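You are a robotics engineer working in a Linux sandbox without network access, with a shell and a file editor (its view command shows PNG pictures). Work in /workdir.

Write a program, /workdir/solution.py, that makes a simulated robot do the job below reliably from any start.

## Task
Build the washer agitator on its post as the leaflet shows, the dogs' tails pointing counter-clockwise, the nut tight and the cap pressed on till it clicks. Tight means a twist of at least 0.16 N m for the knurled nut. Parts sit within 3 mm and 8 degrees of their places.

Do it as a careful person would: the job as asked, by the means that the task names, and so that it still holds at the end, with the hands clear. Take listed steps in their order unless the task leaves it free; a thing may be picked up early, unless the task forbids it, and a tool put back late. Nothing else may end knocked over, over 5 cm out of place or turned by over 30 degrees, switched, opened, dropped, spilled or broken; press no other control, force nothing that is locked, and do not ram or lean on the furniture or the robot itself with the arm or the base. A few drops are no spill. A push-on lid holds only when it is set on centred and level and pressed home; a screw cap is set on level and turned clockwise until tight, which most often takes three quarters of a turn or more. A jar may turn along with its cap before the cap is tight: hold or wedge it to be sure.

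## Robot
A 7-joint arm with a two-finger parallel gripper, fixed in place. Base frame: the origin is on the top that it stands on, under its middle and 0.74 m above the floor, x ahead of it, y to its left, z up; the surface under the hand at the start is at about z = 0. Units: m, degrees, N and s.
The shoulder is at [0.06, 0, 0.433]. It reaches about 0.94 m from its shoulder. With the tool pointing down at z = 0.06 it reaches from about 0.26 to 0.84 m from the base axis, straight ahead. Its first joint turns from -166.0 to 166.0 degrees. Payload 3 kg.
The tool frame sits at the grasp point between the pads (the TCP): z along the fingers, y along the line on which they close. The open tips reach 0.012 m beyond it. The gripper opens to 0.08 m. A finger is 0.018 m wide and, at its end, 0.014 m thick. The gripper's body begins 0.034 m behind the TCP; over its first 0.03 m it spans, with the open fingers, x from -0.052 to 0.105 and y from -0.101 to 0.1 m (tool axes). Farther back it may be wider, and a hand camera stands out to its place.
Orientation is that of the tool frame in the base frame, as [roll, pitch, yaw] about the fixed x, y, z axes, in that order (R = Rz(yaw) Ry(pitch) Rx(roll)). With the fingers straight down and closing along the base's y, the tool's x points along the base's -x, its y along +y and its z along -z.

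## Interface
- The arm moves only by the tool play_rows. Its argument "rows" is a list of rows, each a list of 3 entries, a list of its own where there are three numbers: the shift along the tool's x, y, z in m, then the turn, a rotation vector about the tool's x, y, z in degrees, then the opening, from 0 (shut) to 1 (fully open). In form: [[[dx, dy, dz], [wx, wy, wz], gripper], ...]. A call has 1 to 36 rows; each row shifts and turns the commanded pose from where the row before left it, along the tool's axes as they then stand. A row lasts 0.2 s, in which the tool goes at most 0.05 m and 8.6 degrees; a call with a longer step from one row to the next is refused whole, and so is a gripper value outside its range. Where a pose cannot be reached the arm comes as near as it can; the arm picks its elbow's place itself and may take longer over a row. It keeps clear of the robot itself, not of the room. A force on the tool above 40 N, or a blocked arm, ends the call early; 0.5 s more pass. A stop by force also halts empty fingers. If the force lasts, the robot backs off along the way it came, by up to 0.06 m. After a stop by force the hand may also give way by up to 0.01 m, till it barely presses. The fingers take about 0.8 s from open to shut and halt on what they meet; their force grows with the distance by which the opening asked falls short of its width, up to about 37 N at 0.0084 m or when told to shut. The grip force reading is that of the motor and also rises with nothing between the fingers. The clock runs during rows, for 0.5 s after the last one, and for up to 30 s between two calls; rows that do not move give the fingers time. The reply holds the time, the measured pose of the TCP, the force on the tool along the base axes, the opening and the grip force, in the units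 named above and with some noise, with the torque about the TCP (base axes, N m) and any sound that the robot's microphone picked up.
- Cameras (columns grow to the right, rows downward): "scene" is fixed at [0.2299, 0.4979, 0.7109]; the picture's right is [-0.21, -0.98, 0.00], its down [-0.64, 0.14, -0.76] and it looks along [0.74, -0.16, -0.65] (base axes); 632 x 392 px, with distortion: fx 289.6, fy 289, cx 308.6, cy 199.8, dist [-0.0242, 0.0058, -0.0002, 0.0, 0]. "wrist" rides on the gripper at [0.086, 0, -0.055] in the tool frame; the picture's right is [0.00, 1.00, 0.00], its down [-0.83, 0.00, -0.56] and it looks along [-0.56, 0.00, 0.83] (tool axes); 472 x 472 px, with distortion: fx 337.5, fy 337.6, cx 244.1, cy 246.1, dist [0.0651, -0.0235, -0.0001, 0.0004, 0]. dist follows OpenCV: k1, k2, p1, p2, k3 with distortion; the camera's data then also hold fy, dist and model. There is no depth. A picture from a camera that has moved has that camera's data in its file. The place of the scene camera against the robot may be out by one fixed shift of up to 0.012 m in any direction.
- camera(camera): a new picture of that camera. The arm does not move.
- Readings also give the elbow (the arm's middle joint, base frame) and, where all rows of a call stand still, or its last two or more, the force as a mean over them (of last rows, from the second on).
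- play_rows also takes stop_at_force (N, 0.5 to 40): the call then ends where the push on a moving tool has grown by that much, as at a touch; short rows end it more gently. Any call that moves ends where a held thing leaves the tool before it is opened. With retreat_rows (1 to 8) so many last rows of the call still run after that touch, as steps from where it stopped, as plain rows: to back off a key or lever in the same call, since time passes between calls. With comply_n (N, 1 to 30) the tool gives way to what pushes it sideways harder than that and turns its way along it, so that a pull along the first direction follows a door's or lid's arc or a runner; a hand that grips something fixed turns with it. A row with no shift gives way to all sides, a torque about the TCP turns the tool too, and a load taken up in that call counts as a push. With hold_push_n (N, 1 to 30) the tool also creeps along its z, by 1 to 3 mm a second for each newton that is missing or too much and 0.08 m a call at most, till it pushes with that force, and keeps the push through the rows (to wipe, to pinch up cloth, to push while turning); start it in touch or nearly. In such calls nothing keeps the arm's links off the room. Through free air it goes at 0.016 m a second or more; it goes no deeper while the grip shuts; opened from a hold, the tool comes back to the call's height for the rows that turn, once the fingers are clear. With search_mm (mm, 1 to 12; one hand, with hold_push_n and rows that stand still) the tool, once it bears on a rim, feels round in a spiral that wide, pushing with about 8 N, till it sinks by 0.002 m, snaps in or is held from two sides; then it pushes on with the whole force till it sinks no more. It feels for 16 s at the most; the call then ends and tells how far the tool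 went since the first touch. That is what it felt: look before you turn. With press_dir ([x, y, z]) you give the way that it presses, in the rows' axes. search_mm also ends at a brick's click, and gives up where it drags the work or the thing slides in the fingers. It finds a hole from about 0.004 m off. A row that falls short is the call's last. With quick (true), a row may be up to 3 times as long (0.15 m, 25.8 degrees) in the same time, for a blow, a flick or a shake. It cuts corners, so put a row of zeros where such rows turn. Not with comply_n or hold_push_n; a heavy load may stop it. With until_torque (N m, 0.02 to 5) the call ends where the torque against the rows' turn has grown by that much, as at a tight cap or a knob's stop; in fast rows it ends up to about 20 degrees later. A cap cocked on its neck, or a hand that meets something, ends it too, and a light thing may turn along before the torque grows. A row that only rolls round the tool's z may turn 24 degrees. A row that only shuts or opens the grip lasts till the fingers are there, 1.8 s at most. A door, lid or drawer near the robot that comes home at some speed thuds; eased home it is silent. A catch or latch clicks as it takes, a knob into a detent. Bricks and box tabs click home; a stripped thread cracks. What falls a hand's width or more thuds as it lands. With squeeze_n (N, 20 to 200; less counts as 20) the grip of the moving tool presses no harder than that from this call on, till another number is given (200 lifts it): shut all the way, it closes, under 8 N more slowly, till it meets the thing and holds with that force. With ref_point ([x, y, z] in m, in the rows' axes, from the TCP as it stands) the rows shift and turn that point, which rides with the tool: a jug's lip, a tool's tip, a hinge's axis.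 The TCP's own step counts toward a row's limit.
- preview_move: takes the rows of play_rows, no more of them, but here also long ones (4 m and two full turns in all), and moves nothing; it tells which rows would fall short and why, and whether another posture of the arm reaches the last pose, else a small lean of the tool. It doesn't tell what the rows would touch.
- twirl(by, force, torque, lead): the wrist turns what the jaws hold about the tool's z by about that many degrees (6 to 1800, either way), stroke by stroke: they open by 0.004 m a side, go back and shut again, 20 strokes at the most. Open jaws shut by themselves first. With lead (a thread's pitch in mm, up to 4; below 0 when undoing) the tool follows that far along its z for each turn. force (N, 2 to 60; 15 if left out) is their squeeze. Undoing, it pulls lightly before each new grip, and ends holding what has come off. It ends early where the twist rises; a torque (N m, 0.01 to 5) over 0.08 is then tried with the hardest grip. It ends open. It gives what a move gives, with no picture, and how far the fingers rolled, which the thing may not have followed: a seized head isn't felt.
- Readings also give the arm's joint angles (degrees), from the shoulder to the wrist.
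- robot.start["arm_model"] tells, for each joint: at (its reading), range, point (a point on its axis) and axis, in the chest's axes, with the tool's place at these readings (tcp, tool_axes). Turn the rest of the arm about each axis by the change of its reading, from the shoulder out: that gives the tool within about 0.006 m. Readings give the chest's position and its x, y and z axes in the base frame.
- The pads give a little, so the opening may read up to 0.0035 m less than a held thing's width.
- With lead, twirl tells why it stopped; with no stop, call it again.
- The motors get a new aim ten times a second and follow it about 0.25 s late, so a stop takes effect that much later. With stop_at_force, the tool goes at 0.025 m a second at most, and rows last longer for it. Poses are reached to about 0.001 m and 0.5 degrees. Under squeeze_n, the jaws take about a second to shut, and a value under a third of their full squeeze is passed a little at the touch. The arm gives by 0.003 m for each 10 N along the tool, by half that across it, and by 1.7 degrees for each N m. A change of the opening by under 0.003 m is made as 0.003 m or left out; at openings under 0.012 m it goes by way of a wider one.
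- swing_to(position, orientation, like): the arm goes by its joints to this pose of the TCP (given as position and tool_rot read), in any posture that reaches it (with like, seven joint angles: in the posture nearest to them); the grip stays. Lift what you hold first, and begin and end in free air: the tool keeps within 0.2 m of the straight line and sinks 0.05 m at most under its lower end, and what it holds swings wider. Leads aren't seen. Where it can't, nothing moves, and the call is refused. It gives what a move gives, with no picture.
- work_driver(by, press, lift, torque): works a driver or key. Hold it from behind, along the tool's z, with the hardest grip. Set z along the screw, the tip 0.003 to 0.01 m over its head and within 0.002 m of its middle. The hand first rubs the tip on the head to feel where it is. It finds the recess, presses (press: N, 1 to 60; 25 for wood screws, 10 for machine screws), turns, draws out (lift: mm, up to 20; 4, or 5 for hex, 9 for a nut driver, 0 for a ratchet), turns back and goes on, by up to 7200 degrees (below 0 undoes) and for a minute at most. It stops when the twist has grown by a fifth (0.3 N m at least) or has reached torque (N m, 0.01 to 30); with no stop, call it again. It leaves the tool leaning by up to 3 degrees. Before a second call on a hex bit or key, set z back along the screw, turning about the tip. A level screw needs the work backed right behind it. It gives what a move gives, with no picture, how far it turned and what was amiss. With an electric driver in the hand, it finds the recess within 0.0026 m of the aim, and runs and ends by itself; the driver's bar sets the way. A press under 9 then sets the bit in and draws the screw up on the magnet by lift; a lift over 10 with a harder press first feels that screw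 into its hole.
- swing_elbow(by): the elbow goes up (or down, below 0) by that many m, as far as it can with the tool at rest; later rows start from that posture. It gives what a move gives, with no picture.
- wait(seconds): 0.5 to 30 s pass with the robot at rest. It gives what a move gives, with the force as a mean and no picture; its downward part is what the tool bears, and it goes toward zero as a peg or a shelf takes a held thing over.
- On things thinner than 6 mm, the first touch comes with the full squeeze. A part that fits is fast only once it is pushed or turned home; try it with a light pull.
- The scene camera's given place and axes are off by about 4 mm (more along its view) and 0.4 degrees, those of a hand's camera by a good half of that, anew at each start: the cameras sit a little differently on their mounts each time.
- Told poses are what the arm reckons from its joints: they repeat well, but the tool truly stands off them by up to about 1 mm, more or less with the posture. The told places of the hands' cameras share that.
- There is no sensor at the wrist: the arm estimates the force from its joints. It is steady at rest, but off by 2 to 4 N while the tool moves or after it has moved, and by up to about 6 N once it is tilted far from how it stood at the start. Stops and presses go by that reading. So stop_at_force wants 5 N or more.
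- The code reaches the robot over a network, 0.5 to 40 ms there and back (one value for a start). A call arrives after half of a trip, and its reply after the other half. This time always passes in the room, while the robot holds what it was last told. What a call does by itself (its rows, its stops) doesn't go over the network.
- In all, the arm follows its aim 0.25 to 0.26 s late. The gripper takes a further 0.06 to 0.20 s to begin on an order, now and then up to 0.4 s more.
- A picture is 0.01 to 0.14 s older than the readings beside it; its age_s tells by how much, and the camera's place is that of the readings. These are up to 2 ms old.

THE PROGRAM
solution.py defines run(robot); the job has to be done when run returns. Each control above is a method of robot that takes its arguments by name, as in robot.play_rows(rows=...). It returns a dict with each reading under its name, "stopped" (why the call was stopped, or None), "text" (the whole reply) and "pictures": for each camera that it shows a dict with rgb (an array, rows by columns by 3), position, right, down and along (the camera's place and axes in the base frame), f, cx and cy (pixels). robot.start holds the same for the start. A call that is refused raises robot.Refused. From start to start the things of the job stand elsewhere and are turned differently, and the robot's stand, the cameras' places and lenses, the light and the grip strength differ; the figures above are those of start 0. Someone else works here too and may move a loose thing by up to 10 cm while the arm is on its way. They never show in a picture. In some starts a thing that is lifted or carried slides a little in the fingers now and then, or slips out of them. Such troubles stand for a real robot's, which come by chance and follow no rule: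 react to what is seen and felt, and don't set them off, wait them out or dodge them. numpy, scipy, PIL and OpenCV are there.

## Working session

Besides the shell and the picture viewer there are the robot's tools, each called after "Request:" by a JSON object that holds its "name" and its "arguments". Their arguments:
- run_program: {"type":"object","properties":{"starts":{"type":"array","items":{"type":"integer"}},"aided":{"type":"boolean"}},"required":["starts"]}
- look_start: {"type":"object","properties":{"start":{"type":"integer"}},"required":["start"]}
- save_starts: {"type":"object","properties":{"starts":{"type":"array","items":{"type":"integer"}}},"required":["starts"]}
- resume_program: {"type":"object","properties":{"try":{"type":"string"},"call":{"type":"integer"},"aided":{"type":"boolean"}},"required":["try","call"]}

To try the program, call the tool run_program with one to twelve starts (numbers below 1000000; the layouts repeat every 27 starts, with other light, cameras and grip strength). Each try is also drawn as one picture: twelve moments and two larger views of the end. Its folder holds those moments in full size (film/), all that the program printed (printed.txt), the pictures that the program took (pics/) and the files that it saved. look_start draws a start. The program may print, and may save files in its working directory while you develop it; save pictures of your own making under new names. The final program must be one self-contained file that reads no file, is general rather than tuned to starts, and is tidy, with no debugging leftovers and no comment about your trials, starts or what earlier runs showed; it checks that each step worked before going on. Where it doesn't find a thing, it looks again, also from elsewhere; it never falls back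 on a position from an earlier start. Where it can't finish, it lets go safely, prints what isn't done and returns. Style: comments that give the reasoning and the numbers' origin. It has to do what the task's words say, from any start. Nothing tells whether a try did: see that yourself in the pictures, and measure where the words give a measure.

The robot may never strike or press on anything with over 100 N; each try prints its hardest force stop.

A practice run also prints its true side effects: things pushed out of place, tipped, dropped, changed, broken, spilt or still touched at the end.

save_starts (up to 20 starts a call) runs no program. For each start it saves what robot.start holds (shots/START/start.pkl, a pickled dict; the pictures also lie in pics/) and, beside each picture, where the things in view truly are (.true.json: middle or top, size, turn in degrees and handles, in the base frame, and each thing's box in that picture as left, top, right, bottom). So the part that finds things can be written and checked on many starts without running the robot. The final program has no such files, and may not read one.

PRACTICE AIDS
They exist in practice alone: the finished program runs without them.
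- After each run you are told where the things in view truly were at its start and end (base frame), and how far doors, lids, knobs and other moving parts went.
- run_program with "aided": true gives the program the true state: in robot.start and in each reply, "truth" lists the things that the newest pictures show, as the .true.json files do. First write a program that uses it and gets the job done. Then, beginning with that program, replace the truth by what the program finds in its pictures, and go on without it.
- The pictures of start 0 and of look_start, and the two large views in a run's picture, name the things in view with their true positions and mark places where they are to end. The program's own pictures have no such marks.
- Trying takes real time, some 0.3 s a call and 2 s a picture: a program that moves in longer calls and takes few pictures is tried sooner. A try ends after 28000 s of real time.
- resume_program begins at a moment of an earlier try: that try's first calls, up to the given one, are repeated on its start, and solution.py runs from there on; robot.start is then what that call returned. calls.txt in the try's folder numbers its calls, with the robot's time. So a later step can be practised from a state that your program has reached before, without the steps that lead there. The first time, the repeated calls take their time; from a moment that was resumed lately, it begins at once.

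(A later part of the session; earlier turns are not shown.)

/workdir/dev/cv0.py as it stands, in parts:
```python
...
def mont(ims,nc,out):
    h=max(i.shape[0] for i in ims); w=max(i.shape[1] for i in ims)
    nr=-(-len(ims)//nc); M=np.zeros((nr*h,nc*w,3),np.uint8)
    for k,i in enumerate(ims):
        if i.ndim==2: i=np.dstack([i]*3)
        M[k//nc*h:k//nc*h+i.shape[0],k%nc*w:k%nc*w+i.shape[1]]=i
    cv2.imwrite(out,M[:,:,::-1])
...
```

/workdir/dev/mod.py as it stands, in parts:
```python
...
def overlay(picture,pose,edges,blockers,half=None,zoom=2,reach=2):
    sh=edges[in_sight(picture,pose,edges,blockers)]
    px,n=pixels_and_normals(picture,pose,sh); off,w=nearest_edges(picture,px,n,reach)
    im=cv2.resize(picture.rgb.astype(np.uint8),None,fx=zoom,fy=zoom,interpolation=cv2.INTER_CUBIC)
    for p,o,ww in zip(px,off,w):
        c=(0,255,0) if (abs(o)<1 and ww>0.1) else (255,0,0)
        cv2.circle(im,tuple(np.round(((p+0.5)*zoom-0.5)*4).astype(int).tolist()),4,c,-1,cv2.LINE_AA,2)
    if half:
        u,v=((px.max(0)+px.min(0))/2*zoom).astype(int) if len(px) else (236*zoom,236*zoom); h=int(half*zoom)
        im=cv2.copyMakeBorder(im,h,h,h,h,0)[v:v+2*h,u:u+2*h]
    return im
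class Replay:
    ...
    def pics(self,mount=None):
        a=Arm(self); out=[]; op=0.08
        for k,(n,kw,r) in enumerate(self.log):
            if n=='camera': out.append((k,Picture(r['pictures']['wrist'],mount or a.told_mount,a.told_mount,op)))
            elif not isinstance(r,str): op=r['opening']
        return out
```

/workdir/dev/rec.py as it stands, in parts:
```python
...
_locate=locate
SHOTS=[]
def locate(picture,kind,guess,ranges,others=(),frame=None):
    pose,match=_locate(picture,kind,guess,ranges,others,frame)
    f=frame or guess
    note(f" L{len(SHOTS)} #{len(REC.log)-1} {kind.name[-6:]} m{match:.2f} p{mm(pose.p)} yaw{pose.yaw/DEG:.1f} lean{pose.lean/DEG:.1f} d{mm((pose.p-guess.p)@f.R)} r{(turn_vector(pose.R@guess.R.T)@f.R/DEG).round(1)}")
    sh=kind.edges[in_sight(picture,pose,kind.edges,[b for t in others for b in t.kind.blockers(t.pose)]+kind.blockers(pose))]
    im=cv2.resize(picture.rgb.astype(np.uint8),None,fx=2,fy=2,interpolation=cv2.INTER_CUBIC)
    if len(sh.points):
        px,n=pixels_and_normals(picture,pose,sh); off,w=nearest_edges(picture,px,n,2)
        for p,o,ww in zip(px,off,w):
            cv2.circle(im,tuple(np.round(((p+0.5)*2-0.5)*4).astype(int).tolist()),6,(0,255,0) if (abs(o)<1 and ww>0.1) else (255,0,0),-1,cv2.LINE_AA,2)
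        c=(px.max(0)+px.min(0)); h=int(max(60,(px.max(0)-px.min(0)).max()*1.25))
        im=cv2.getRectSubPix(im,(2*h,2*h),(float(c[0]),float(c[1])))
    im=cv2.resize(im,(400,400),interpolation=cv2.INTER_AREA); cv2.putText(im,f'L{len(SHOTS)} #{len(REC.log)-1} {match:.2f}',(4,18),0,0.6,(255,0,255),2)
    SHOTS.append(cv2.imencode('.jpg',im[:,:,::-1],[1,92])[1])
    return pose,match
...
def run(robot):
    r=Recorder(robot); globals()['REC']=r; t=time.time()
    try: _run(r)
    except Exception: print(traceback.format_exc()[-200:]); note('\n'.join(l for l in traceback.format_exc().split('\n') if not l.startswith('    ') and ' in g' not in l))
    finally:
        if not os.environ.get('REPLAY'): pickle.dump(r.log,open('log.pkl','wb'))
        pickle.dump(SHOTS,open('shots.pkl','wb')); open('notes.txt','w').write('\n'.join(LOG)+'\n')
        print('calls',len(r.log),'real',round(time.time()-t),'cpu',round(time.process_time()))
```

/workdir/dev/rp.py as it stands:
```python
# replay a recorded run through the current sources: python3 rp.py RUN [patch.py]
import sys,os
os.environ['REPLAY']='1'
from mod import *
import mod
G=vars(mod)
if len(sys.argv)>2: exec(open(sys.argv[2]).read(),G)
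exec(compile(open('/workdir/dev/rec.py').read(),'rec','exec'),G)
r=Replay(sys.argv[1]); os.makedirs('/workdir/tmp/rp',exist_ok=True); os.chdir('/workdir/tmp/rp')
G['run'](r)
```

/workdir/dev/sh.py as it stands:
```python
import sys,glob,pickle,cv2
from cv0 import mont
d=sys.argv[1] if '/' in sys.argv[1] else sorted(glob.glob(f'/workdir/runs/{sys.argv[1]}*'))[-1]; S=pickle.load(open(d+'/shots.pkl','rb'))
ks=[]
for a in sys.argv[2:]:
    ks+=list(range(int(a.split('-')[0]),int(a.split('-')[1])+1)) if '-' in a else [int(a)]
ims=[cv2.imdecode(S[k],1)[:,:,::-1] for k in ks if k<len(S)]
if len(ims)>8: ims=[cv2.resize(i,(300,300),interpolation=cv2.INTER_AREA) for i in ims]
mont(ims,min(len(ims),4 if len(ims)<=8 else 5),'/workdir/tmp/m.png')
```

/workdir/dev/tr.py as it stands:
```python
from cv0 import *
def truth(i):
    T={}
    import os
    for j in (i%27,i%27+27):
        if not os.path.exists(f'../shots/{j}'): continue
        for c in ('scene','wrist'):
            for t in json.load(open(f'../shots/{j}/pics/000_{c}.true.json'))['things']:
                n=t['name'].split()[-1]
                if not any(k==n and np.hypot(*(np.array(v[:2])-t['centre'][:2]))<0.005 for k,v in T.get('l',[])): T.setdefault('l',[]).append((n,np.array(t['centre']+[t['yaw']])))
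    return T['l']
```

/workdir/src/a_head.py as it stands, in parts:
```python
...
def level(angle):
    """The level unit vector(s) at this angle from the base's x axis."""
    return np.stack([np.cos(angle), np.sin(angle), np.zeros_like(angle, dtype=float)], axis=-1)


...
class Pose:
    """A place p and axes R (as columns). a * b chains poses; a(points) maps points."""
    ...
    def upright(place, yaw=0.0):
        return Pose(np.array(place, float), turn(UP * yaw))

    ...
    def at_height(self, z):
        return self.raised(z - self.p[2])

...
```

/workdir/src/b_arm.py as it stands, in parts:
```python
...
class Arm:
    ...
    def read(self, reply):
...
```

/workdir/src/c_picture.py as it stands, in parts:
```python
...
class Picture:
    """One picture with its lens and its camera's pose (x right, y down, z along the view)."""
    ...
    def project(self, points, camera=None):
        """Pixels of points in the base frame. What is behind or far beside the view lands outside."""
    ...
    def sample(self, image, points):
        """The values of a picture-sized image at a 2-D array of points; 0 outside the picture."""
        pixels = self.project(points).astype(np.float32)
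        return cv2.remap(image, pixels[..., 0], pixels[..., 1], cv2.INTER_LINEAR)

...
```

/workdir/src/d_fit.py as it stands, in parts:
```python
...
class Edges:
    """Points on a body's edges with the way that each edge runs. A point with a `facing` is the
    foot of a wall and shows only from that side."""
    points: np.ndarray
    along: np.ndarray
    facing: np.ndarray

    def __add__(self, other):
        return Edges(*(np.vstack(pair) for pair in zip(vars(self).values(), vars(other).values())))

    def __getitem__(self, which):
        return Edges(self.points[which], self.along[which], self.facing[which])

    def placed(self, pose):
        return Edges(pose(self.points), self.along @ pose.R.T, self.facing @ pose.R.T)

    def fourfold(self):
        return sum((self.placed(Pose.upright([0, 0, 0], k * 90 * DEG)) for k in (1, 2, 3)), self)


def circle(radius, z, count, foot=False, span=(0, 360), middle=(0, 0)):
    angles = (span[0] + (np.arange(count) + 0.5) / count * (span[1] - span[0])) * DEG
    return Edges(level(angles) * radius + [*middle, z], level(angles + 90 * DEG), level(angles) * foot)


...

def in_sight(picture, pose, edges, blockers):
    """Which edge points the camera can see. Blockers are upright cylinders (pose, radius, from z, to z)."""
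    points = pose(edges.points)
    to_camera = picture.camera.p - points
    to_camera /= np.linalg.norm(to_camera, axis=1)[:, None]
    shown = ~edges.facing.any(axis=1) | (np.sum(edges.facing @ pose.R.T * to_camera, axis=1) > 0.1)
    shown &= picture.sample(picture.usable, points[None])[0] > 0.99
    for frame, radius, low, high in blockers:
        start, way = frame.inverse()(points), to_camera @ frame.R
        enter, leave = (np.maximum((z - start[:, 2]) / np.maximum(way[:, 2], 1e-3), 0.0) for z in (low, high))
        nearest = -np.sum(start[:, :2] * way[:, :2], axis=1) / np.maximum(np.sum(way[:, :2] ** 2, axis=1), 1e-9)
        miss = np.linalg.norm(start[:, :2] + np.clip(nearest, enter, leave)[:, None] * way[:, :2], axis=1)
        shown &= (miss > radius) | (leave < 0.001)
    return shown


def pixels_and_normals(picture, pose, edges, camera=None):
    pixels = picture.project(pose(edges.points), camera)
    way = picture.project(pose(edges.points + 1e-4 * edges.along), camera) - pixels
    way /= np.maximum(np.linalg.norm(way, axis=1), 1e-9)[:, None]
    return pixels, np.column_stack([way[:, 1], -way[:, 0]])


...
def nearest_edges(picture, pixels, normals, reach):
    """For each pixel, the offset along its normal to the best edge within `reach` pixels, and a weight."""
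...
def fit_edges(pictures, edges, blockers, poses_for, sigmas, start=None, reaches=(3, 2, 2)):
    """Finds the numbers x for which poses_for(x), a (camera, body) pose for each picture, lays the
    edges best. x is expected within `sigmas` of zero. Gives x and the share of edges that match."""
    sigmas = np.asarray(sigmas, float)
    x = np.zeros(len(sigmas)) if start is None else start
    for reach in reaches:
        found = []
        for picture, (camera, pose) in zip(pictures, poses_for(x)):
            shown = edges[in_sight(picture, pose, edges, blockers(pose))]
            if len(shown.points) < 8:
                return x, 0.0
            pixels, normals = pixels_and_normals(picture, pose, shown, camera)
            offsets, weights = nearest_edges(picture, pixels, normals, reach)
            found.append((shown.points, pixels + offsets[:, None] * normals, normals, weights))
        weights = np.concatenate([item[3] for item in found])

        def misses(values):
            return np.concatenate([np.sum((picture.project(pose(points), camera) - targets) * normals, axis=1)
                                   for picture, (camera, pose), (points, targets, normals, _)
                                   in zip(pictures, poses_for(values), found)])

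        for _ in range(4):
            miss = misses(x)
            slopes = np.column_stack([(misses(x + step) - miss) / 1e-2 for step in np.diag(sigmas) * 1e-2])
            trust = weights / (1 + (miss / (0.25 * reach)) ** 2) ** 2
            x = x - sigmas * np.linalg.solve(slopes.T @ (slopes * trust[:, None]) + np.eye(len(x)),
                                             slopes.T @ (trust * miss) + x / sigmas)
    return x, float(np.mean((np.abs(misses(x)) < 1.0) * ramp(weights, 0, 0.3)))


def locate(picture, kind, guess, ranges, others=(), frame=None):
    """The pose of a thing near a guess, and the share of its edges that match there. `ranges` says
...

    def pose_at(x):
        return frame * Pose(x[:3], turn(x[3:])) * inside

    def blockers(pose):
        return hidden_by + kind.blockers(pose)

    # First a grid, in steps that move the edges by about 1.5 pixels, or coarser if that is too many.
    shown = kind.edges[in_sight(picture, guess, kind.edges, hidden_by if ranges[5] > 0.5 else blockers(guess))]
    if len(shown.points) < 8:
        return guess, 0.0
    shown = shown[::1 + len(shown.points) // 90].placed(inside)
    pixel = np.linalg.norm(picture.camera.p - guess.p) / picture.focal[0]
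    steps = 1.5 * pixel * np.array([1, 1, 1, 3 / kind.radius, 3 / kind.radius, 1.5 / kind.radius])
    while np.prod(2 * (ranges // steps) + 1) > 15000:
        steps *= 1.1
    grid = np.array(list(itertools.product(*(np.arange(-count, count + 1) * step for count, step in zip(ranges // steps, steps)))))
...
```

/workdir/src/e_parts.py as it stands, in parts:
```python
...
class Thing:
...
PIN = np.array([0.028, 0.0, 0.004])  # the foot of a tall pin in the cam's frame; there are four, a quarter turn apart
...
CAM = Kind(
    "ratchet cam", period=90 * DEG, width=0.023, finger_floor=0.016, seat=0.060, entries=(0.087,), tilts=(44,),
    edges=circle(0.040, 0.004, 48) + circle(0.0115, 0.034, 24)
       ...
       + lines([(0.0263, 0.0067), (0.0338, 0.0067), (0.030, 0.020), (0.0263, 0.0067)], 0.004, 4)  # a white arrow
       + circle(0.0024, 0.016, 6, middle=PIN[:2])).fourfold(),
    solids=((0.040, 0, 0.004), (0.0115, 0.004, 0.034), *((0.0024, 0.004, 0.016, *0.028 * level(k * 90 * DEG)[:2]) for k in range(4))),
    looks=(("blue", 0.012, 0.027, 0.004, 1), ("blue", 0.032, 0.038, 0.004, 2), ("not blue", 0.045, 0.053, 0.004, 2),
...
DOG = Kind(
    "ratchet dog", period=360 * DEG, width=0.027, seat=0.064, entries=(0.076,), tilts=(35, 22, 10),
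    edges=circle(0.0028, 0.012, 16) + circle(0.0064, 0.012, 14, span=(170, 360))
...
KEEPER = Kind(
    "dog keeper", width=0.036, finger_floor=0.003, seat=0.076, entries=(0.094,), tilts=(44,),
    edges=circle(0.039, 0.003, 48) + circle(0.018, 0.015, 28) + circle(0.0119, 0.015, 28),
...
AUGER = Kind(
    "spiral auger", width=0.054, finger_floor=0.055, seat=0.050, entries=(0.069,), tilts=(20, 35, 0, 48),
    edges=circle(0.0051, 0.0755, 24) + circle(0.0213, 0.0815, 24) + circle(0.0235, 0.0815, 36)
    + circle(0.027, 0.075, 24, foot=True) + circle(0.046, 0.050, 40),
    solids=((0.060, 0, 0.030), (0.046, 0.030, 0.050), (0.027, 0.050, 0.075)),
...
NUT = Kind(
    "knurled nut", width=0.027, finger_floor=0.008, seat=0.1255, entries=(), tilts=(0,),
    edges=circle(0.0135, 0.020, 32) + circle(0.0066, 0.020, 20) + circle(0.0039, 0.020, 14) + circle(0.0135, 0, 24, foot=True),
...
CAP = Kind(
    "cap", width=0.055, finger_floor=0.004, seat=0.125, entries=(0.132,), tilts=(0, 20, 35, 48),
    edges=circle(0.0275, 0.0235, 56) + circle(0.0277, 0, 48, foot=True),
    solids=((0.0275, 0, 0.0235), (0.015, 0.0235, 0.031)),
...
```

Request:
{"name": "resume_program", "arguments": {"try": "019_start0", "call": 251}}

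```text
start 0: the program ran to its end; ended at 608 s after 15 calls; force stops 0; side effects: none; picture: runs/020_start0/film.png
truly, at the start (base frame, m): bearing ring middle [0.416, 0.257, 0.005], turned -115.0 degrees; ratchet cam middle [0.765, 0.195, 0.017], turned -174.0 degrees; ratchet dog middle [0.671, 0.251, 0.006], turned -178.0 degrees; ratchet dog middle [0.853, 0.09, 0.006], turned -122.0 degrees; ratchet dog middle [0.64, -0.045, 0.006], turned -23.0 degrees; ratchet dog middle [0.749, 0.001, 0.006], turned -150.0 degrees; dog keeper middle [0.704, 0.087, 0.008], turned 168.0 degrees; spiral auger middle [0.498, -0.009, 0.041], turned -81.0 degrees; knurled nut middle [0.403, 0.127, 0.01], turned 107.0 degrees; agitator cap middle [0.583, 0.281, 0.016], turned -100.0 degrees; leaflet middle [0.562, -0.231, 0.133], turned -178.0 degrees
truly, at the end (base frame, m): spiral auger middle [0.537, 0.135, 0.091], turned -66.0 degrees; knurled nut middle [0.54, 0.13, 0.137], turned 77.0 degrees; agitator cap middle [0.583, 0.281, 0.016], turned -100.0 degrees; leaflet middle [0.562, -0.231, 0.133], turned -178.0 degrees
rest [179.9, 1.2, -101.4] [0.03, 0.11, 0.03] 0.1497 0.0422 None None None None
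shut [179.9, 1.2, -101.4] [0.03, 0.11, 0.0] 0.1497 0.0269 None None None None
rest [179.9, 1.2, -101.4] [0.03, 0.11, 0.0] 0.1497 0.0269 None None None None
cw [179.9, 1.2, -102.8] [0.0, 0.18, 0.36] 0.1497 0.0269 None None None None
cw [179.9, 1.2, -104.8] [0.02, 0.17, 0.45] 0.1497 0.0269 None None None None
cw [179.9, 1.3, -106.3] [-0.05, 0.07, 0.47] 0.1497 0.0269 None None None None
cw [179.8, 1.3, -108.2] [-0.05, 0.07, 0.46] 0.1497 0.027 None None None None
cw [179.9, 1.4, -110.3] [-0.01, -0.01, 0.44] 0.1495 0.0272 None None None None
cw [179.7, 1.2, -112.5] [0.13, 0.06, 0.42] 0.1495 0.0274 None None None None
cw [179.8, 1.2, -114.4] [0.07, 0.08, 0.47] 0.1497 0.0274 None None None None
cw [179.7, 1.2, -116.7] [0.14, 0.03, 0.37] 0.1497 0.0274 None None None None
open [179.7, 1.2, -117.3] [0.14, 0.12, 0.04] 0.1497 0.0405 None None None None
tw0.35 [179.4, 0.8, -144.2] [-0.05, 0.01, -0.1] 0.1499 0.0433 None the twist at the wrist rose to the torque asked for 266.0 5
tw0.5 [179.5, -0.5, 135.4] [0.04, -0.04, 0.0] 0.1504 0.0428 None the twist at the wrist rose to the torque asked for 258.0 4
tw0.8 [179.3, -0.5, 136.0] [0.03, -0.09, 0.01] 0.1503 0.0422 None None 360.0 3
```

```bash
cd /workdir/dev; python3 sh.py 019_start0 80 81 82 83 84 86 88 90 93 95 99 100 101 104 108
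```

```text
(no output)
```

View /workdir/tmp/m.png

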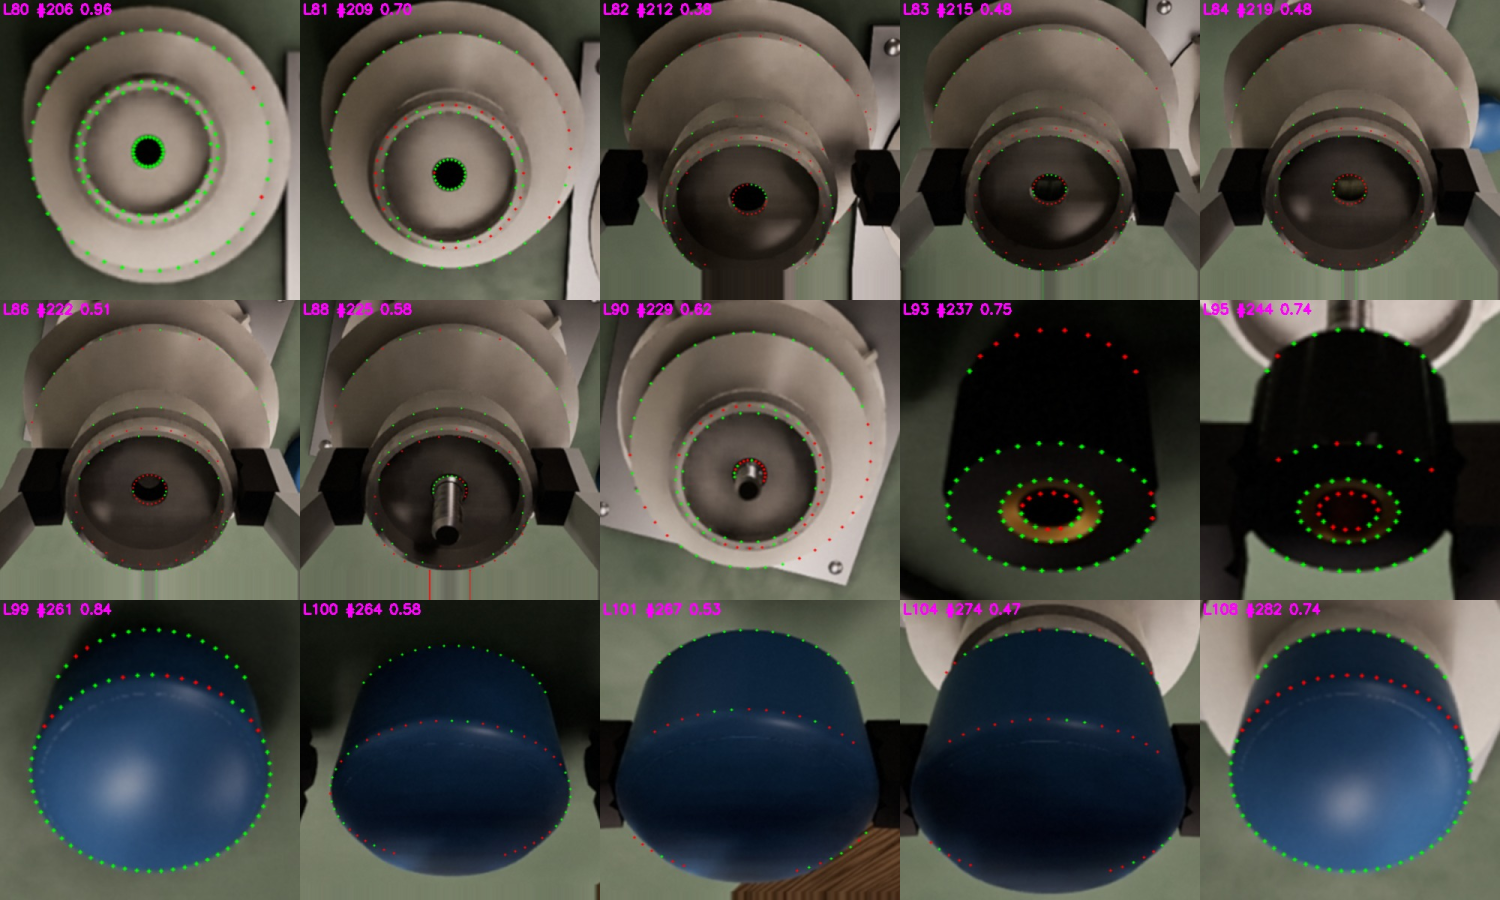

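```bash
cd /workdir; python3 - <<'E'
p='src/d_fit.py'; s=open(p).read()
s=s.replace('''    """Points on a body's edges with the way that each edge runs. A point with a `facing` is the
    foot of a wall and shows only from that side."""''','''    """Points on a body's edges with the way that each edge runs. A point with a `facing` is the
    foot of a wall and shows only from that side. One that runs no way lies on a smooth face and
    shows where the view grazes it."""''')
s=s.replace('''def in_sight(picture, pose, edges, blockers):
    """Which edge points the camera can see. Blockers are upright cylinders (pose, radius, from z, to z)."""
    points = pose(edges.points)
    to_camera = picture.camera.p - points
    to_camera /= np.linalg.norm(to_camera, axis=1)[:, None]
    shown = ~edges.facing.any(axis=1) | (np.sum(edges.facing @ pose.R.T * to_camera, axis=1) > 0.1)
''','''def turned_face(radii, heights):
    """The smooth face that this profile, running upward, sweeps round the z axis."""
    out, profile = level(np.arange(72) * 5 * DEG), np.column_stack([radii, heights])
    slopes = np.gradient(profile, axis=0)
    slopes /= np.linalg.norm(slopes, axis=1)[:, None]
    points = np.vstack([out * radius + UP * z for radius, z in profile])
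    return Edges(points, np.zeros_like(points), np.vstack([out * rise - UP * run for run, rise in slopes]))


def in_sight(picture, pose, edges, blockers):
    """The edge points that the camera can see. Blockers are upright cylinders (pose, radius, from z, to z)."""
    points = pose(edges.points)
    to_camera = picture.camera.p - points
    to_camera /= np.linalg.norm(to_camera, axis=1)[:, None]
    smooth, toward = ~edges.along.any(axis=1), np.sum(edges.facing @ pose.R.T * to_camera, axis=1)
    shown = np.where(smooth, np.abs(toward) < 0.04, ~edges.facing.any(axis=1) | (toward > 0.1))
''')
s=s.replace('''        shown &= (miss > radius) | (leave < 0.001)
    return shown
''','''        shown &= (miss > radius) | (leave < 0.001)
    along = np.where(smooth[:, None], np.cross(edges.facing, to_camera @ pose.R), edges.along)
    return Edges(edges.points, along, edges.facing)[shown]
''')
s=s.replace("shown = edges[in_sight(picture, pose, edges, blockers(pose))]","shown = in_sight(picture, pose, edges, blockers(pose))")
s=s.replace("shown = kind.edges[in_sight(picture, guess, kind.edges, hidden_by if ranges[5] > 0.5 else blockers(guess))]","shown = in_sight(picture, guess, kind.edges, hidden_by if ranges[5] > 0.5 else blockers(guess))")
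open(p,'w').write(s)
p='dev/rec.py'; s=open(p).read()
s=s.replace("sh=kind.edges[in_sight(picture,pose,kind.edges,[b for t in others for b in t.kind.blockers(t.pose)]+kind.blockers(pose))]","""sh=in_sight(picture,pose,kind.edges,[b for t in others for b in t.kind.blockers(t.pose)]+kind.blockers(pose))
    tp=lambda q: None if q is None else (q.p,q.R)
    FITS.append(dict(k=getattr(picture,'k',None),camera=tp(picture.camera),usable=np.packbits(picture.usable>0.5),tool=tp(picture.tool),kind=kind.name,guess=tp(guess),ranges=ranges,others=[(t.kind.name,tp(t.pose)) for t in others],frame=tp(frame),pose=tp(pose),match=match,who=sys._getframe(1).f_code.co_name))""")
s=s.replace("SHOTS=[]\n","""SHOTS=[]; FITS=[]
import sys
_look=Arm.look
def _l(self):
    p=_look(self); p.k=len(REC.log)-1; return p
Arm.look=_l
""")
s=s.replace("pickle.dump(SHOTS,open('shots.pkl','wb'));","pickle.dump(SHOTS,open('shots.pkl','wb')); pickle.dump(FITS,open('fits.pkl','wb'));")
open(p,'w').write(s)
p='dev/mod.py'; s=open(p).read()
s=s.replace("sh=edges[in_sight(picture,pose,edges,blockers)]","sh=in_sight(picture,pose,edges,blockers)")
s+='''
KINDS={k.name:k for k in (BASE,*STEPS)}
def fits(run,kinds=None):
    d=sorted(glob.glob(f'/workdir/runs/{run}*'))[-1]
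    L=pickle.load(open(d+'/log.pkl','rb')); F=pickle.load(open(d+'/fits.pkl','rb')); out=[]; P=lambda q: None if q is None else Pose(*q)
    for i,f in enumerate(F):
        if (kinds and f['kind'] not in kinds) or f['k'] is None: continue
        r=L[f['k']][2]; p=Picture(r['pictures']['wrist']); p.camera=P(f['camera']); p.tool=P(f['tool'])
        p.usable=np.unpackbits(f['usable'])[:p.usable.size].reshape(p.usable.shape).astype(np.float32)
        out.append(dict(f,i=i,run=run,picture=p,kind=KINDS[f['kind']],guess=P(f['guess']),frame=P(f['frame']),pose=P(f['pose']),others=[Thing(KINDS[n],P(q)) for n,q in f['others']],truth=r.get('truth')))
    return out
'''
open(p,'w').write(s)
E
cd dev; for r in 019_start0 019_start1; do python3 rp.py $r; cp ../tmp/rp/fits.pkl ../runs/$r/; done; sed -n 1,40p t4.py | cut -c1-220
```

```text
calls 283 real 19 cpu 22
calls 337 real 25 cpu 29
from mod import *
from scipy.optimize import least_squares
D='../runs/010_start1/'
def shape_fit(P,make,x0,sig,blk=lambda pose:[],reaches=(6,4,3,2,2)):
    x0=np.array(x0,float); sig=np.array(sig,float); x=x0.copy()
    for reach in reaches:
        F=[]; e,pose,cams=make(x)
        for p,c in zip(P,cams):
            m=in_sight(p,pose,e,blk(pose)); px,n=pixels_and_normals(p,pose,e[m],c); o,w=nearest_edges(p,px,n,reach); F.append((m,px+o[:,None]*n,n,np.sqrt(w)))
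        def res(y):
            e,pose,cams=make(x0+y*sig)
            return np.concatenate([np.sum((p.project(pose(e.points[m]),c)-t)*n,1)*w for p,c,(m,t,n,w) in zip(P,cams,F)]+[y*0.3])
        r=least_squares(res,(x-x0)/sig,loss='cauchy',f_scale=0.2*reach); x=x0+r.x*sig
    print('med res',np.median(np.abs(r.fun)))
    return x
if __name__=='__main__':
    P=[loadp(D+f'b{k}.pkl') for k in range(15) if k!=5]
    def mk(x):
        h=x[9]
        e=lines([(h,-h),(h,h)],x[10],20).fourfold()+circle(x[11],x[12],72)+circle(x[13],x[14],72)
        d=Pose(x[:3],turn(x[3:6]))
        return e,Pose.upright([x[6],x[7],0],x[8]),[p.camera*d for p in P]
    blk=lambda pose:[(pose,0.049,0,0.05),(pose,0.074,0,0.008),(pose,0.008,0,0.14)]
    x=shape_fit(P,mk,[0,0,0,0,0,0]+[0.5397,0.030,0,0.084,0.003,0.075,0.008,0.049,0.05],[.002,.002,.003]+[.004]*3+[.002,.002,.02]+[.002]*6,blk); print(x*1000)
    d=Pose(x[:3],turn(x[3:6])); e,pose,cams=mk(x)
    for p in P: p.camera=p.camera*d
    ims=[overlay(p,pose,e,blk(pose),zoom=1) for p in P]
    mont(ims[:12],4,'../tmp/m.png')
```

```bash
cd /workdir/dev; cat > t8.py <<'E'
from mod import *
from scipy.optimize import least_squares
def sfit(F,make,x0,sig,blk,reaches=(7,5,3,2,2),own=(.0005,.0005,.0003)):
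    x0=np.array(x0,float); sig=np.array(sig,float); n=len(x0); y=np.zeros(n+3*len(F))
    pose=lambda y,j: Pose.upright(F[j]['guess'].p*[0,0,1]+F[j]['pose'].p*[1,1,0]+y[n+3*j:n+3*j+3]*own,F[j]['pose'].yaw)
    for reach in reaches:
        T=[]; e=make(x0+y[:n]*sig)
        for j,f in enumerate(F):
            p=f['picture']; s=in_sight(p,pose(y,j),e,blk(pose(y,j))); m=cKDTree(np.hstack([e.points,e.facing])).query(np.hstack([s.points,s.facing]))[1]
            px,nn=pixels_and_normals(p,pose(y,j),s); o,w=nearest_edges(p,px,nn,reach); T.append((m,px+o[:,None]*nn,nn,np.sqrt(w)))
        def res(y):
            e=make(x0+y[:n]*sig)
            return np.concatenate([np.sum((f['picture'].project(pose(y,j)(e.points[m]))-t)*nn,1)*w for j,(f,(m,t,nn,w)) in enumerate(zip(F,T))]+[y[:n]*0.3,y[n:]])
        r=least_squares(res,y,loss='cauchy',f_scale=0.2*reach); y=r.x
    x=x0+y[:n]*sig; e=make(x); print('med',np.median(np.abs(r.fun)),x*1000)
    ims=[cv2.resize(overlay(f['picture'],pose(y,j),e,blk(pose(y,j)),half=35*337/(1000*np.linalg.norm(f['picture'].camera.p-f['pose'].p-UP*f['kind'].height*.8))*f['kind'].radius/0.0275),(375,375),interpolation=cv2.INTER_AREA) for j,f in enumerate(F)]
    return x,ims
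if __name__=='__main__':
    F=[f for r in ('019_start0','019_start1') for f in fits(r,['cap']) if f['who'] in('inspect','check_place','set_on')]
    for f in F:
        if f['who']=='set_on': f['guess']=f['guess'].at_height(0.1262)
    def mk(x):
        r0,r1,h1,H,n=x; t=np.linspace(0.02,0.97,24)*np.pi/2
        return circle(r0,0,48,foot=True)+turned_face(np.linspace(r0,r1,7)[1:-1],np.linspace(0,h1,7)[1:-1])+turned_face(r1*np.cos(t)**(2/n),h1+(H-h1)*np.sin(t)**(2/n))
    x,ims=sfit(F,mk,[.0275,.0275,.021,.031,2.2],[.001,.001,.003,.001,0.5],lambda pose:[(pose,0.0265,0,0.02)])
    mont(ims,4,'../tmp/m.png')
E
python3 t8.py
```

```text
Traceback (most recent call last):
  File "/workdir/dev/t8.py", line 25, in <module>
    x,ims=sfit(F,mk,[.0275,.0275,.021,.031,2.2],[.001,.001,.003,.001,0.5],lambda pose:[(pose,0.0265,0,0.02)])
          ~~~~^^^^^^^^^^^^^^^^^^^^^^^^^^^^^^^^^^^^^^^^^^^^^^^^^^^^^^^^^^^^^^^^^^^^^^^^^^^^^^^^^^^^^^^^^^^^^^^
  File "/workdir/dev/t8.py", line 10, in sfit
    px,nn=pixels_and_normals(p,pose(y,j),s); o,w=nearest_edges(p,px,nn,reach); T.append((m,px+o[:,None]*nn,nn,np.sqrt(w)))
                                                 ~~~~~~~~~~~~~^^^^^^^^^^^^^^^
  File "all", line 645, in nearest_edges
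  File "all", line 638, in contrast_across
  File "all", line 638, in <genexpr>
cv2.error: OpenCV(4.12.0) /io/opencv/modules/imgproc/src/imgwarp.cpp:1703: error: (-215:Assertion failed) !_map1.empty() in function 'remap'
```

```bash
cd /workdir/dev; python3 - <<'E'
from mod import *
for f in [f for r in ('019_start0','019_start1') for f in fits(r,['cap'])]:
    print(f['run'],f['i'],f['k'],f['who'],f['guess'].p,f['pose'].p,round(f['match'],2),f['picture'].usable.mean().round(2),len(in_sight(f['picture'],f['pose'],CAP.edges,[]).points))
E
```

```text
019_start0 98 258 inspect [0.5832 0.281  0.0005] [0.5833 0.2809 0.0005] 1.0 0.89 56
019_start0 99 261 check_place [0.5833 0.2809 0.0005] [0.5836 0.2809 0.0005] 0.84 0.88 72
019_start0 100 264 check_place [0.5836 0.2809 0.0005] [0.5833 0.2809 0.0005] 0.58 0.88 73
019_start0 101 267 measure_held [0.5829 0.2807 0.0523] [0.5833 0.2805 0.0534] 0.53 0.87 53
019_start0 102 271 measure_held [0.5406 0.1297 0.1542] [0.5413 0.1299 0.1531] 0.55 0.87 54
019_start0 104 274 measure_held [0.5404 0.1301 0.1362] [0.5392 0.1296 0.1369] 0.47 0.87 53
019_start0 106 278 measure_held [0.5407 0.1299 0.1271] [0.5406 0.1298 0.1272] 0.49 0.87 53
019_start0 108 282 set_on [0.5404 0.1305 0.1251] [0.5419 0.1305 0.1253] 0.74 0.89 72
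019_start1 110 312 inspect [0.3802 0.2184 0.0005] [0.3806 0.2187 0.0005] 1.0 0.88 56
019_start1 111 315 check_place [0.3806 0.2187 0.0005] [0.3805 0.2187 0.0005] 0.83 0.88 72
019_start1 112 318 check_place [0.3805 0.2187 0.0005] [0.3803 0.219  0.0005] 0.53 0.88 73
019_start1 113 321 measure_held [0.3796 0.2183 0.0521] [0.3806 0.2194 0.0522] 0.55 0.87 55
019_start1 114 325 measure_held [0.5409 0.0292 0.1542] [0.5412 0.0293 0.154 ] 0.46 0.87 54
019_start1 116 328 measure_held [0.5403 0.0293 0.1357] [0.5406 0.0296 0.1355] 0.45 0.87 54
019_start1 118 332 measure_held [0.5412 0.0293 0.1261] [0.5409 0.029  0.1265] 0.51 0.87 54
019_start1 120 336 set_on [0.5406 0.0297 0.1254] [0.5413 0.0292 0.1249] 0.74 0.88 72
```

```bash
cd /workdir/dev; python3 - <<'E'
s=open('t8.py').read()
a=s.index('    def mk(x):'); 
s=s[:a]+'''    def mk(x):
        r0,r1,h1,f,H,Rd=x; a=np.arange(2,52,4)*DEG; b=np.arange(58,86,4)*DEG
        return circle(r0,0,48,foot=True)+turned_face(np.linspace(r0,r1,7)[1:-1],np.linspace(0,h1,7)[1:-1])+turned_face(r1-f+f*np.cos(a),h1+f*np.sin(a))+turned_face(Rd*np.cos(b),H-Rd+Rd*np.sin(b))
    x,ims=sfit(F,mk,[.0275,.0275,.021,.004,.031,0.05],[.001,.001,.003,.002,.001,0.02],lambda pose:[(pose,0.0265,0,0.02)])
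    mont(ims,4,'../tmp/m.png')
'''
open('t8.py','w').write(s)
E
python3 t8.py
```

```text
med 0.1291142826970309 [27.5572 27.4778 22.2999  3.5813 28.3304 77.2726]
```

View /workdir/tmp/m.png

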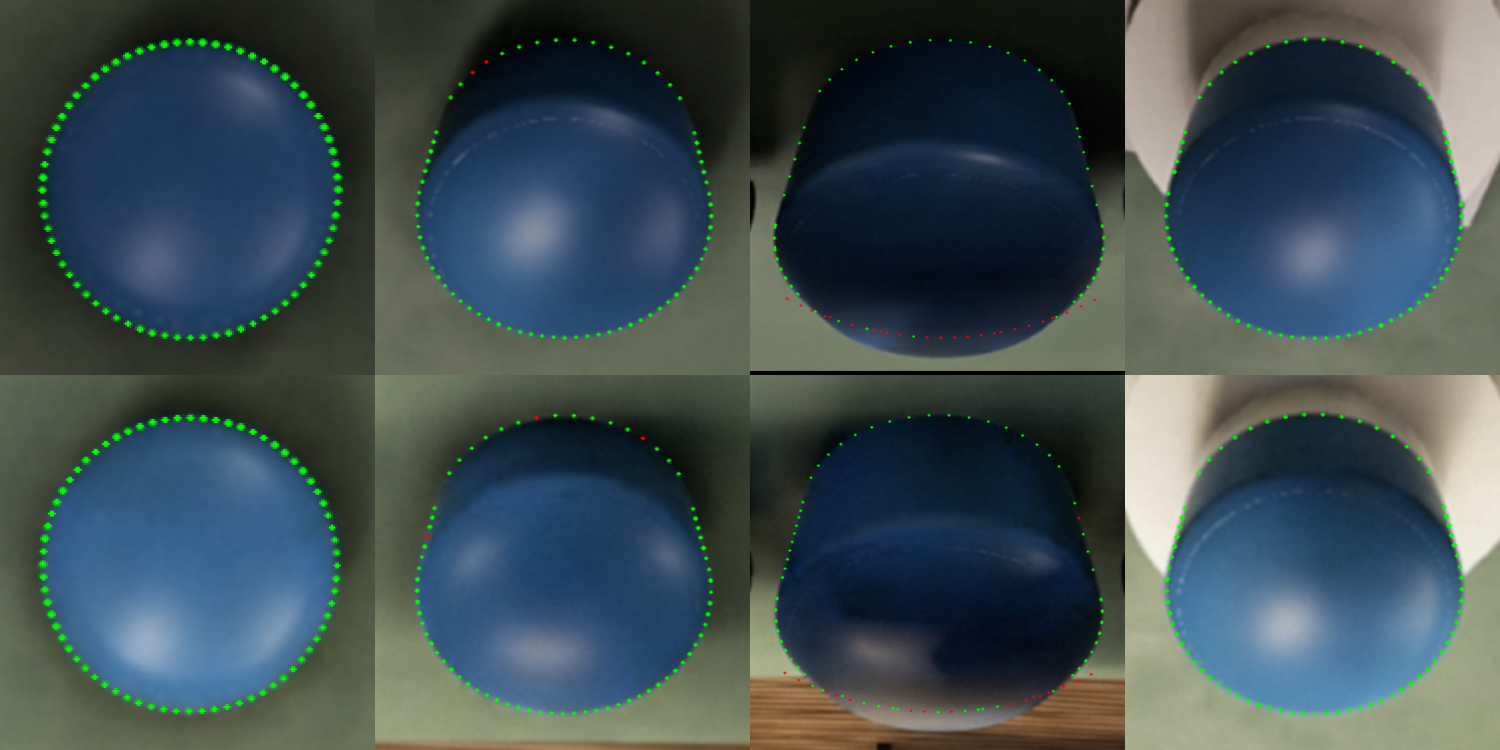

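```bash
cd /workdir/dev; python3 - <<'E'
s=open('t8.py').read()
a=s.index('    def mk(x):'); 
s=s[:a]+'''    def arc(r,z,a,b,first,last):
        t=np.arange(first,last,4)*DEG; s=np.hypot(a*np.cos(t),b*np.sin(t)); return turned_face(r+a*a*np.cos(t)/s,z+b*b*np.sin(t)/s)
    def mk(x):
        r0,h1,f,zc,a,b=x
        return circle(r0,0,48,foot=True)+turned_face([r0]*5,np.linspace(0,h1,7)[1:-1])+arc(r0-f,h1,f,f,2,52)+arc(0,zc,a,b,62,86)
    x,ims=sfit(F,mk,[.0275,.0223,.0036,.025,.025,0.006],[.001,.002,.002,.002,.002,0.002],lambda pose:[(pose,0.0265,0,0.02)])
    ims=[ims[2],ims[6]]
    F=[f for r in ('019_start0','019_start1') for f in fits(r,['spiral auger']) if f['who'] in('inspect','check_place')]
    def mk(x):
        return circle(x[0],x[1],24)+circle(x[2],x[3],24)+circle(x[4],x[5],36)+circle(x[6],x[7],24,foot=True)+circle(x[8],x[9],40)+turned_face([x[10]]*4,np.linspace(0.062,0.073,4))
    x,im2=sfit(F,mk,[.005,.077,.0213,.0815,.0235,.0815,.027,.075,.046,.050,0.027],[.001]*11,AUGER.blockers,reaches=(5,4,3,2,2))
    mont(ims+im2,4,'../tmp/m.png')
'''
open('t8.py','w').write(s)
E
python3 t8.py
```

```text
med 0.13643742313935509 [27.4906 22.2359  3.7644 26.9007 23.6347  6.3767]
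med 0.17274203665090215 [ 5.105  75.5159 21.2112 82.2398 23.8923 81.0543 26.71   75.825  45.3364 51.2587 27.0849]
```

View /workdir/tmp/m.png

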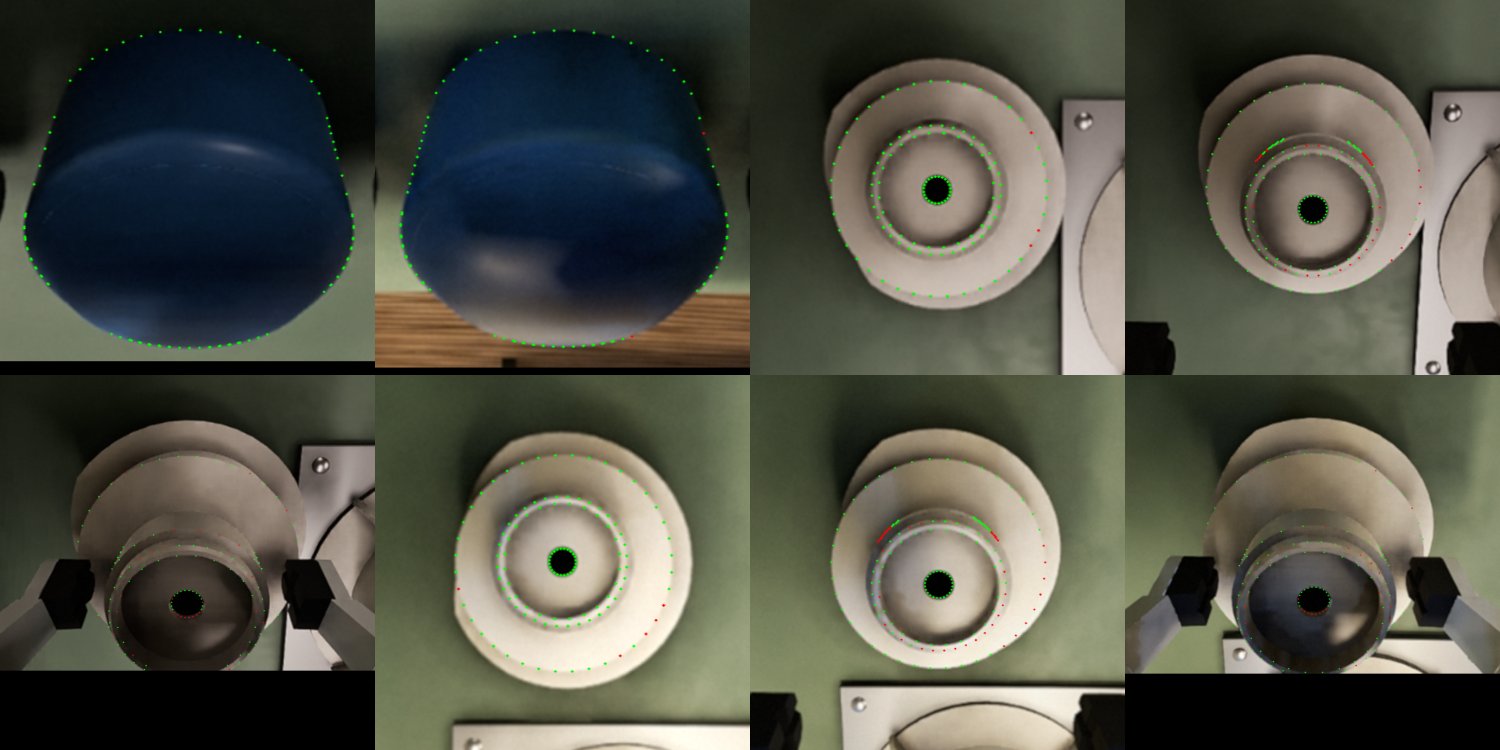

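```bash
cd /workdir; python3 - <<'E'
p='src/d_fit.py'; s=open(p).read()
a=s.index('def turned_face'); b=s.index('def in_sight')
s=s[:a]+'''def wall(radius, low, high):
    """The smooth side of a cylinder."""
    return smooth_face([(radius, z, 0.0) for z in np.linspace(low, high, 4)])


def rounding(radius, z, across, up, span):
    """The smooth face that an ellipse with these half axes sweeps; span is that of its normal's slope."""
    slopes = np.arange(*span, 4) * DEG
    size = np.hypot(across * np.cos(slopes), up * np.sin(slopes))
    return smooth_face(list(zip(radius + across ** 2 * np.cos(slopes) / size, z + up ** 2 * np.sin(slopes) / size, slopes)))


def smooth_face(profile):
    """Points all round the z axis, from a profile's (radius, z, slope of the normal)."""
    out = level(np.arange(72) * 5 * DEG)
    points = np.vstack([out * radius + UP * z for radius, z, _ in profile])
    return Edges(points, np.zeros_like(points), np.vstack([out * np.cos(slope) + UP * np.sin(slope) for _, _, slope in profile]))


'''+s[b:]
open(p,'w').write(s)
p='src/e_parts.py'; s=open(p).read()
s=s.replace("circle(0.0024, 0.016, 6, middle=PIN[:2])","circle(0.0024, 0.018, 6, middle=PIN[:2])").replace("(0.0024, 0.004, 0.016, *","(0.0024, 0.004, 0.018, *")
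s=s.replace("finger_floor=0.016, seat=0.060","finger_floor=0.017, seat=0.060")
s=s.replace("entries=(0.076,)","entries=(0.078,)").replace("seat=0.076, entries=(0.094,)","seat=0.078, entries=(0.094,)")
s=s.replace("finger_floor=0.055, seat=0.050, entries=(0.069,), tilts=(20, 35, 0, 48)","finger_floor=0.060, seat=0.050, entries=(0.069,), tilts=(35, 20, 48, 0)")
s=s.replace('''circle(0.0213, 0.0815, 24) + circle(0.0235, 0.0815, 36)
    + circle(0.027, 0.075, 24, foot=True) + circle(0.046, 0.050, 40),''','''circle(0.0212, 0.082, 24) + circle(0.0238, 0.0811, 24)
    + circle(0.0267, 0.0758, 24, foot=True) + circle(0.0454, 0.051, 40),''')
s=s.replace("seat=0.1255","seat=0.127")
s=s.replace('''seat=0.125, entries=(0.132,), tilts=(0, 20, 35, 48),
    edges=circle(0.0275, 0.0235, 56) + circle(0.0277, 0, 48, foot=True),''','''seat=0.126, entries=(0.132,), tilts=(0, 20, 35, 48),
    edges=circle(0.0275, 0, 48, foot=True) + wall(0.0275, 0.004, 0.018)
    + rounding(0.0237, 0.0222, 0.0038, 0.0038, (2, 52)) + rounding(0, 0.0269, 0.0236, 0.0064, (62, 86)),''')
open(p,'w').write(s)
E
cd dev; cat > ev.py <<'E'
from mod import *
import sys
def redo(f): return locate(f['picture'],f['kind'],f['guess'],f['ranges'],f['others'],f['frame'])
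if __name__=='__main__':
  for r in sys.argv[2:]:
    for f in fits(r,[k for k in KINDS if any(a in k for a in sys.argv[1].split(','))]):
        p,m=redo(f); fr=f['frame'] or f['guess']
        print(f['i'],f['kind'].name[-5:],f['who'][:7],f"{f['match']:.2f}->{m:.2f}",((p.p-f['guess'].p)@fr.R*1000).round(1),f'lean {p.lean/DEG:.1f}')
E
python3 ev.py cap,auger 019_start0
```

```text
80 auger inspect 0.96->0.95 [ 0.9 -4.6 -0. ] lean 0.0
81 auger check_p 0.70->0.84 [-0.6 -0.2  0. ] lean 0.0
82 auger check_p 0.38->0.70 [-0.4 -0.2 -0. ] lean 0.0
83 auger measure 0.48->0.67 [ 1.8 -0.1 -3. ] lean 0.2
84 auger measure 0.48->0.64 [0.8 0.1 0.7] lean 0.3
86 auger measure 0.51->0.69 [ 0.8 -0.   0.8] lean 0.3
88 auger measure 0.58->0.78 [ 0.7 -0.1  0.8] lean 0.3
90 auger set_on 0.62->0.70 [-0.6  0.2  0. ] lean 0.0
98 cap inspect 1.00->1.00 [ 0.1 -0.2  0. ] lean 0.0
99 cap check_p 0.84->0.97 [ 0.2 -0.1  0. ] lean 0.0
100 cap check_p 0.58->0.99 [-0.5 -0.1 -0. ] lean 0.0
101 cap measure 0.53->0.94 [-0.4  0.3 -0.4] lean 0.2
102 cap measure 0.55->0.98 [-0.2  0.  -1.7] lean 1.6
104 cap measure 0.47->0.96 [ 0.5  0.  -0.5] lean 2.6
106 cap measure 0.49->1.00 [-0.5 -0.2 -0.9] lean 0.6
108 cap set_on 0.74->1.00 [ 1.2 -0.2  0.7] lean 0.0
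```

```bash
cd /workdir/dev; cat > t9.py <<'E'
from mod import *
ims=[]
for run in ('019_start0','019_start1'):
    r=Replay(run); P=[p for k,p in r.pics()][:6]; T=r.start['truth']
    c=np.array([t['centre'] for t in T if t['name']=='dog keeper'][0])
    for p in P:
        uv=p.project(c)
        if p.sample(p.usable,c[None,None])[0,0]>0.9:
            cut=lambda im: cv2.resize(cv2.getRectSubPix(np.clip(im,0,255).astype(np.uint8),(100,100),tuple(uv.tolist())),(250,250),interpolation=cv2.INTER_CUBIC)
            C=p.classes; ims+=[cut(p.rgb),cut(255*np.dstack([C['white'],C['table'],C['yellow']]))]
            print(p.sample(p.rgb,(c+[0.028,0,-0.005])[None,None])[0,0],p.sample(p.rgb,(c+[0.06,0,-0.005])[None,None])[0,0])
mont(ims[:12],6,'../tmp/m.png')
E
python3 t9.py
```

```text
[190.1973 173.207  146.25  ] [ 94.2188 101.5     81.4375]
[187.    171.875 146.125] [ 92.2812 100.      80.0312]
[197.6562 182.9717 160.6562] [ 96.25   103.5938  83.8438]
[208.8438 193.8438 173.8086] [104.6855 111.248   91.248 ]
[242.8545 227.5215 189.8232] [139.75  147.875 111.625]
[249.5801 233.1113 189.4824] [146.123  153.8438 114.5625]
[229.1562 214.     175.1562] [135.0234 140.0586 105.0586]
[254.9062 245.5781 203.2188] [153.0996 163.0938 126.0938]
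```

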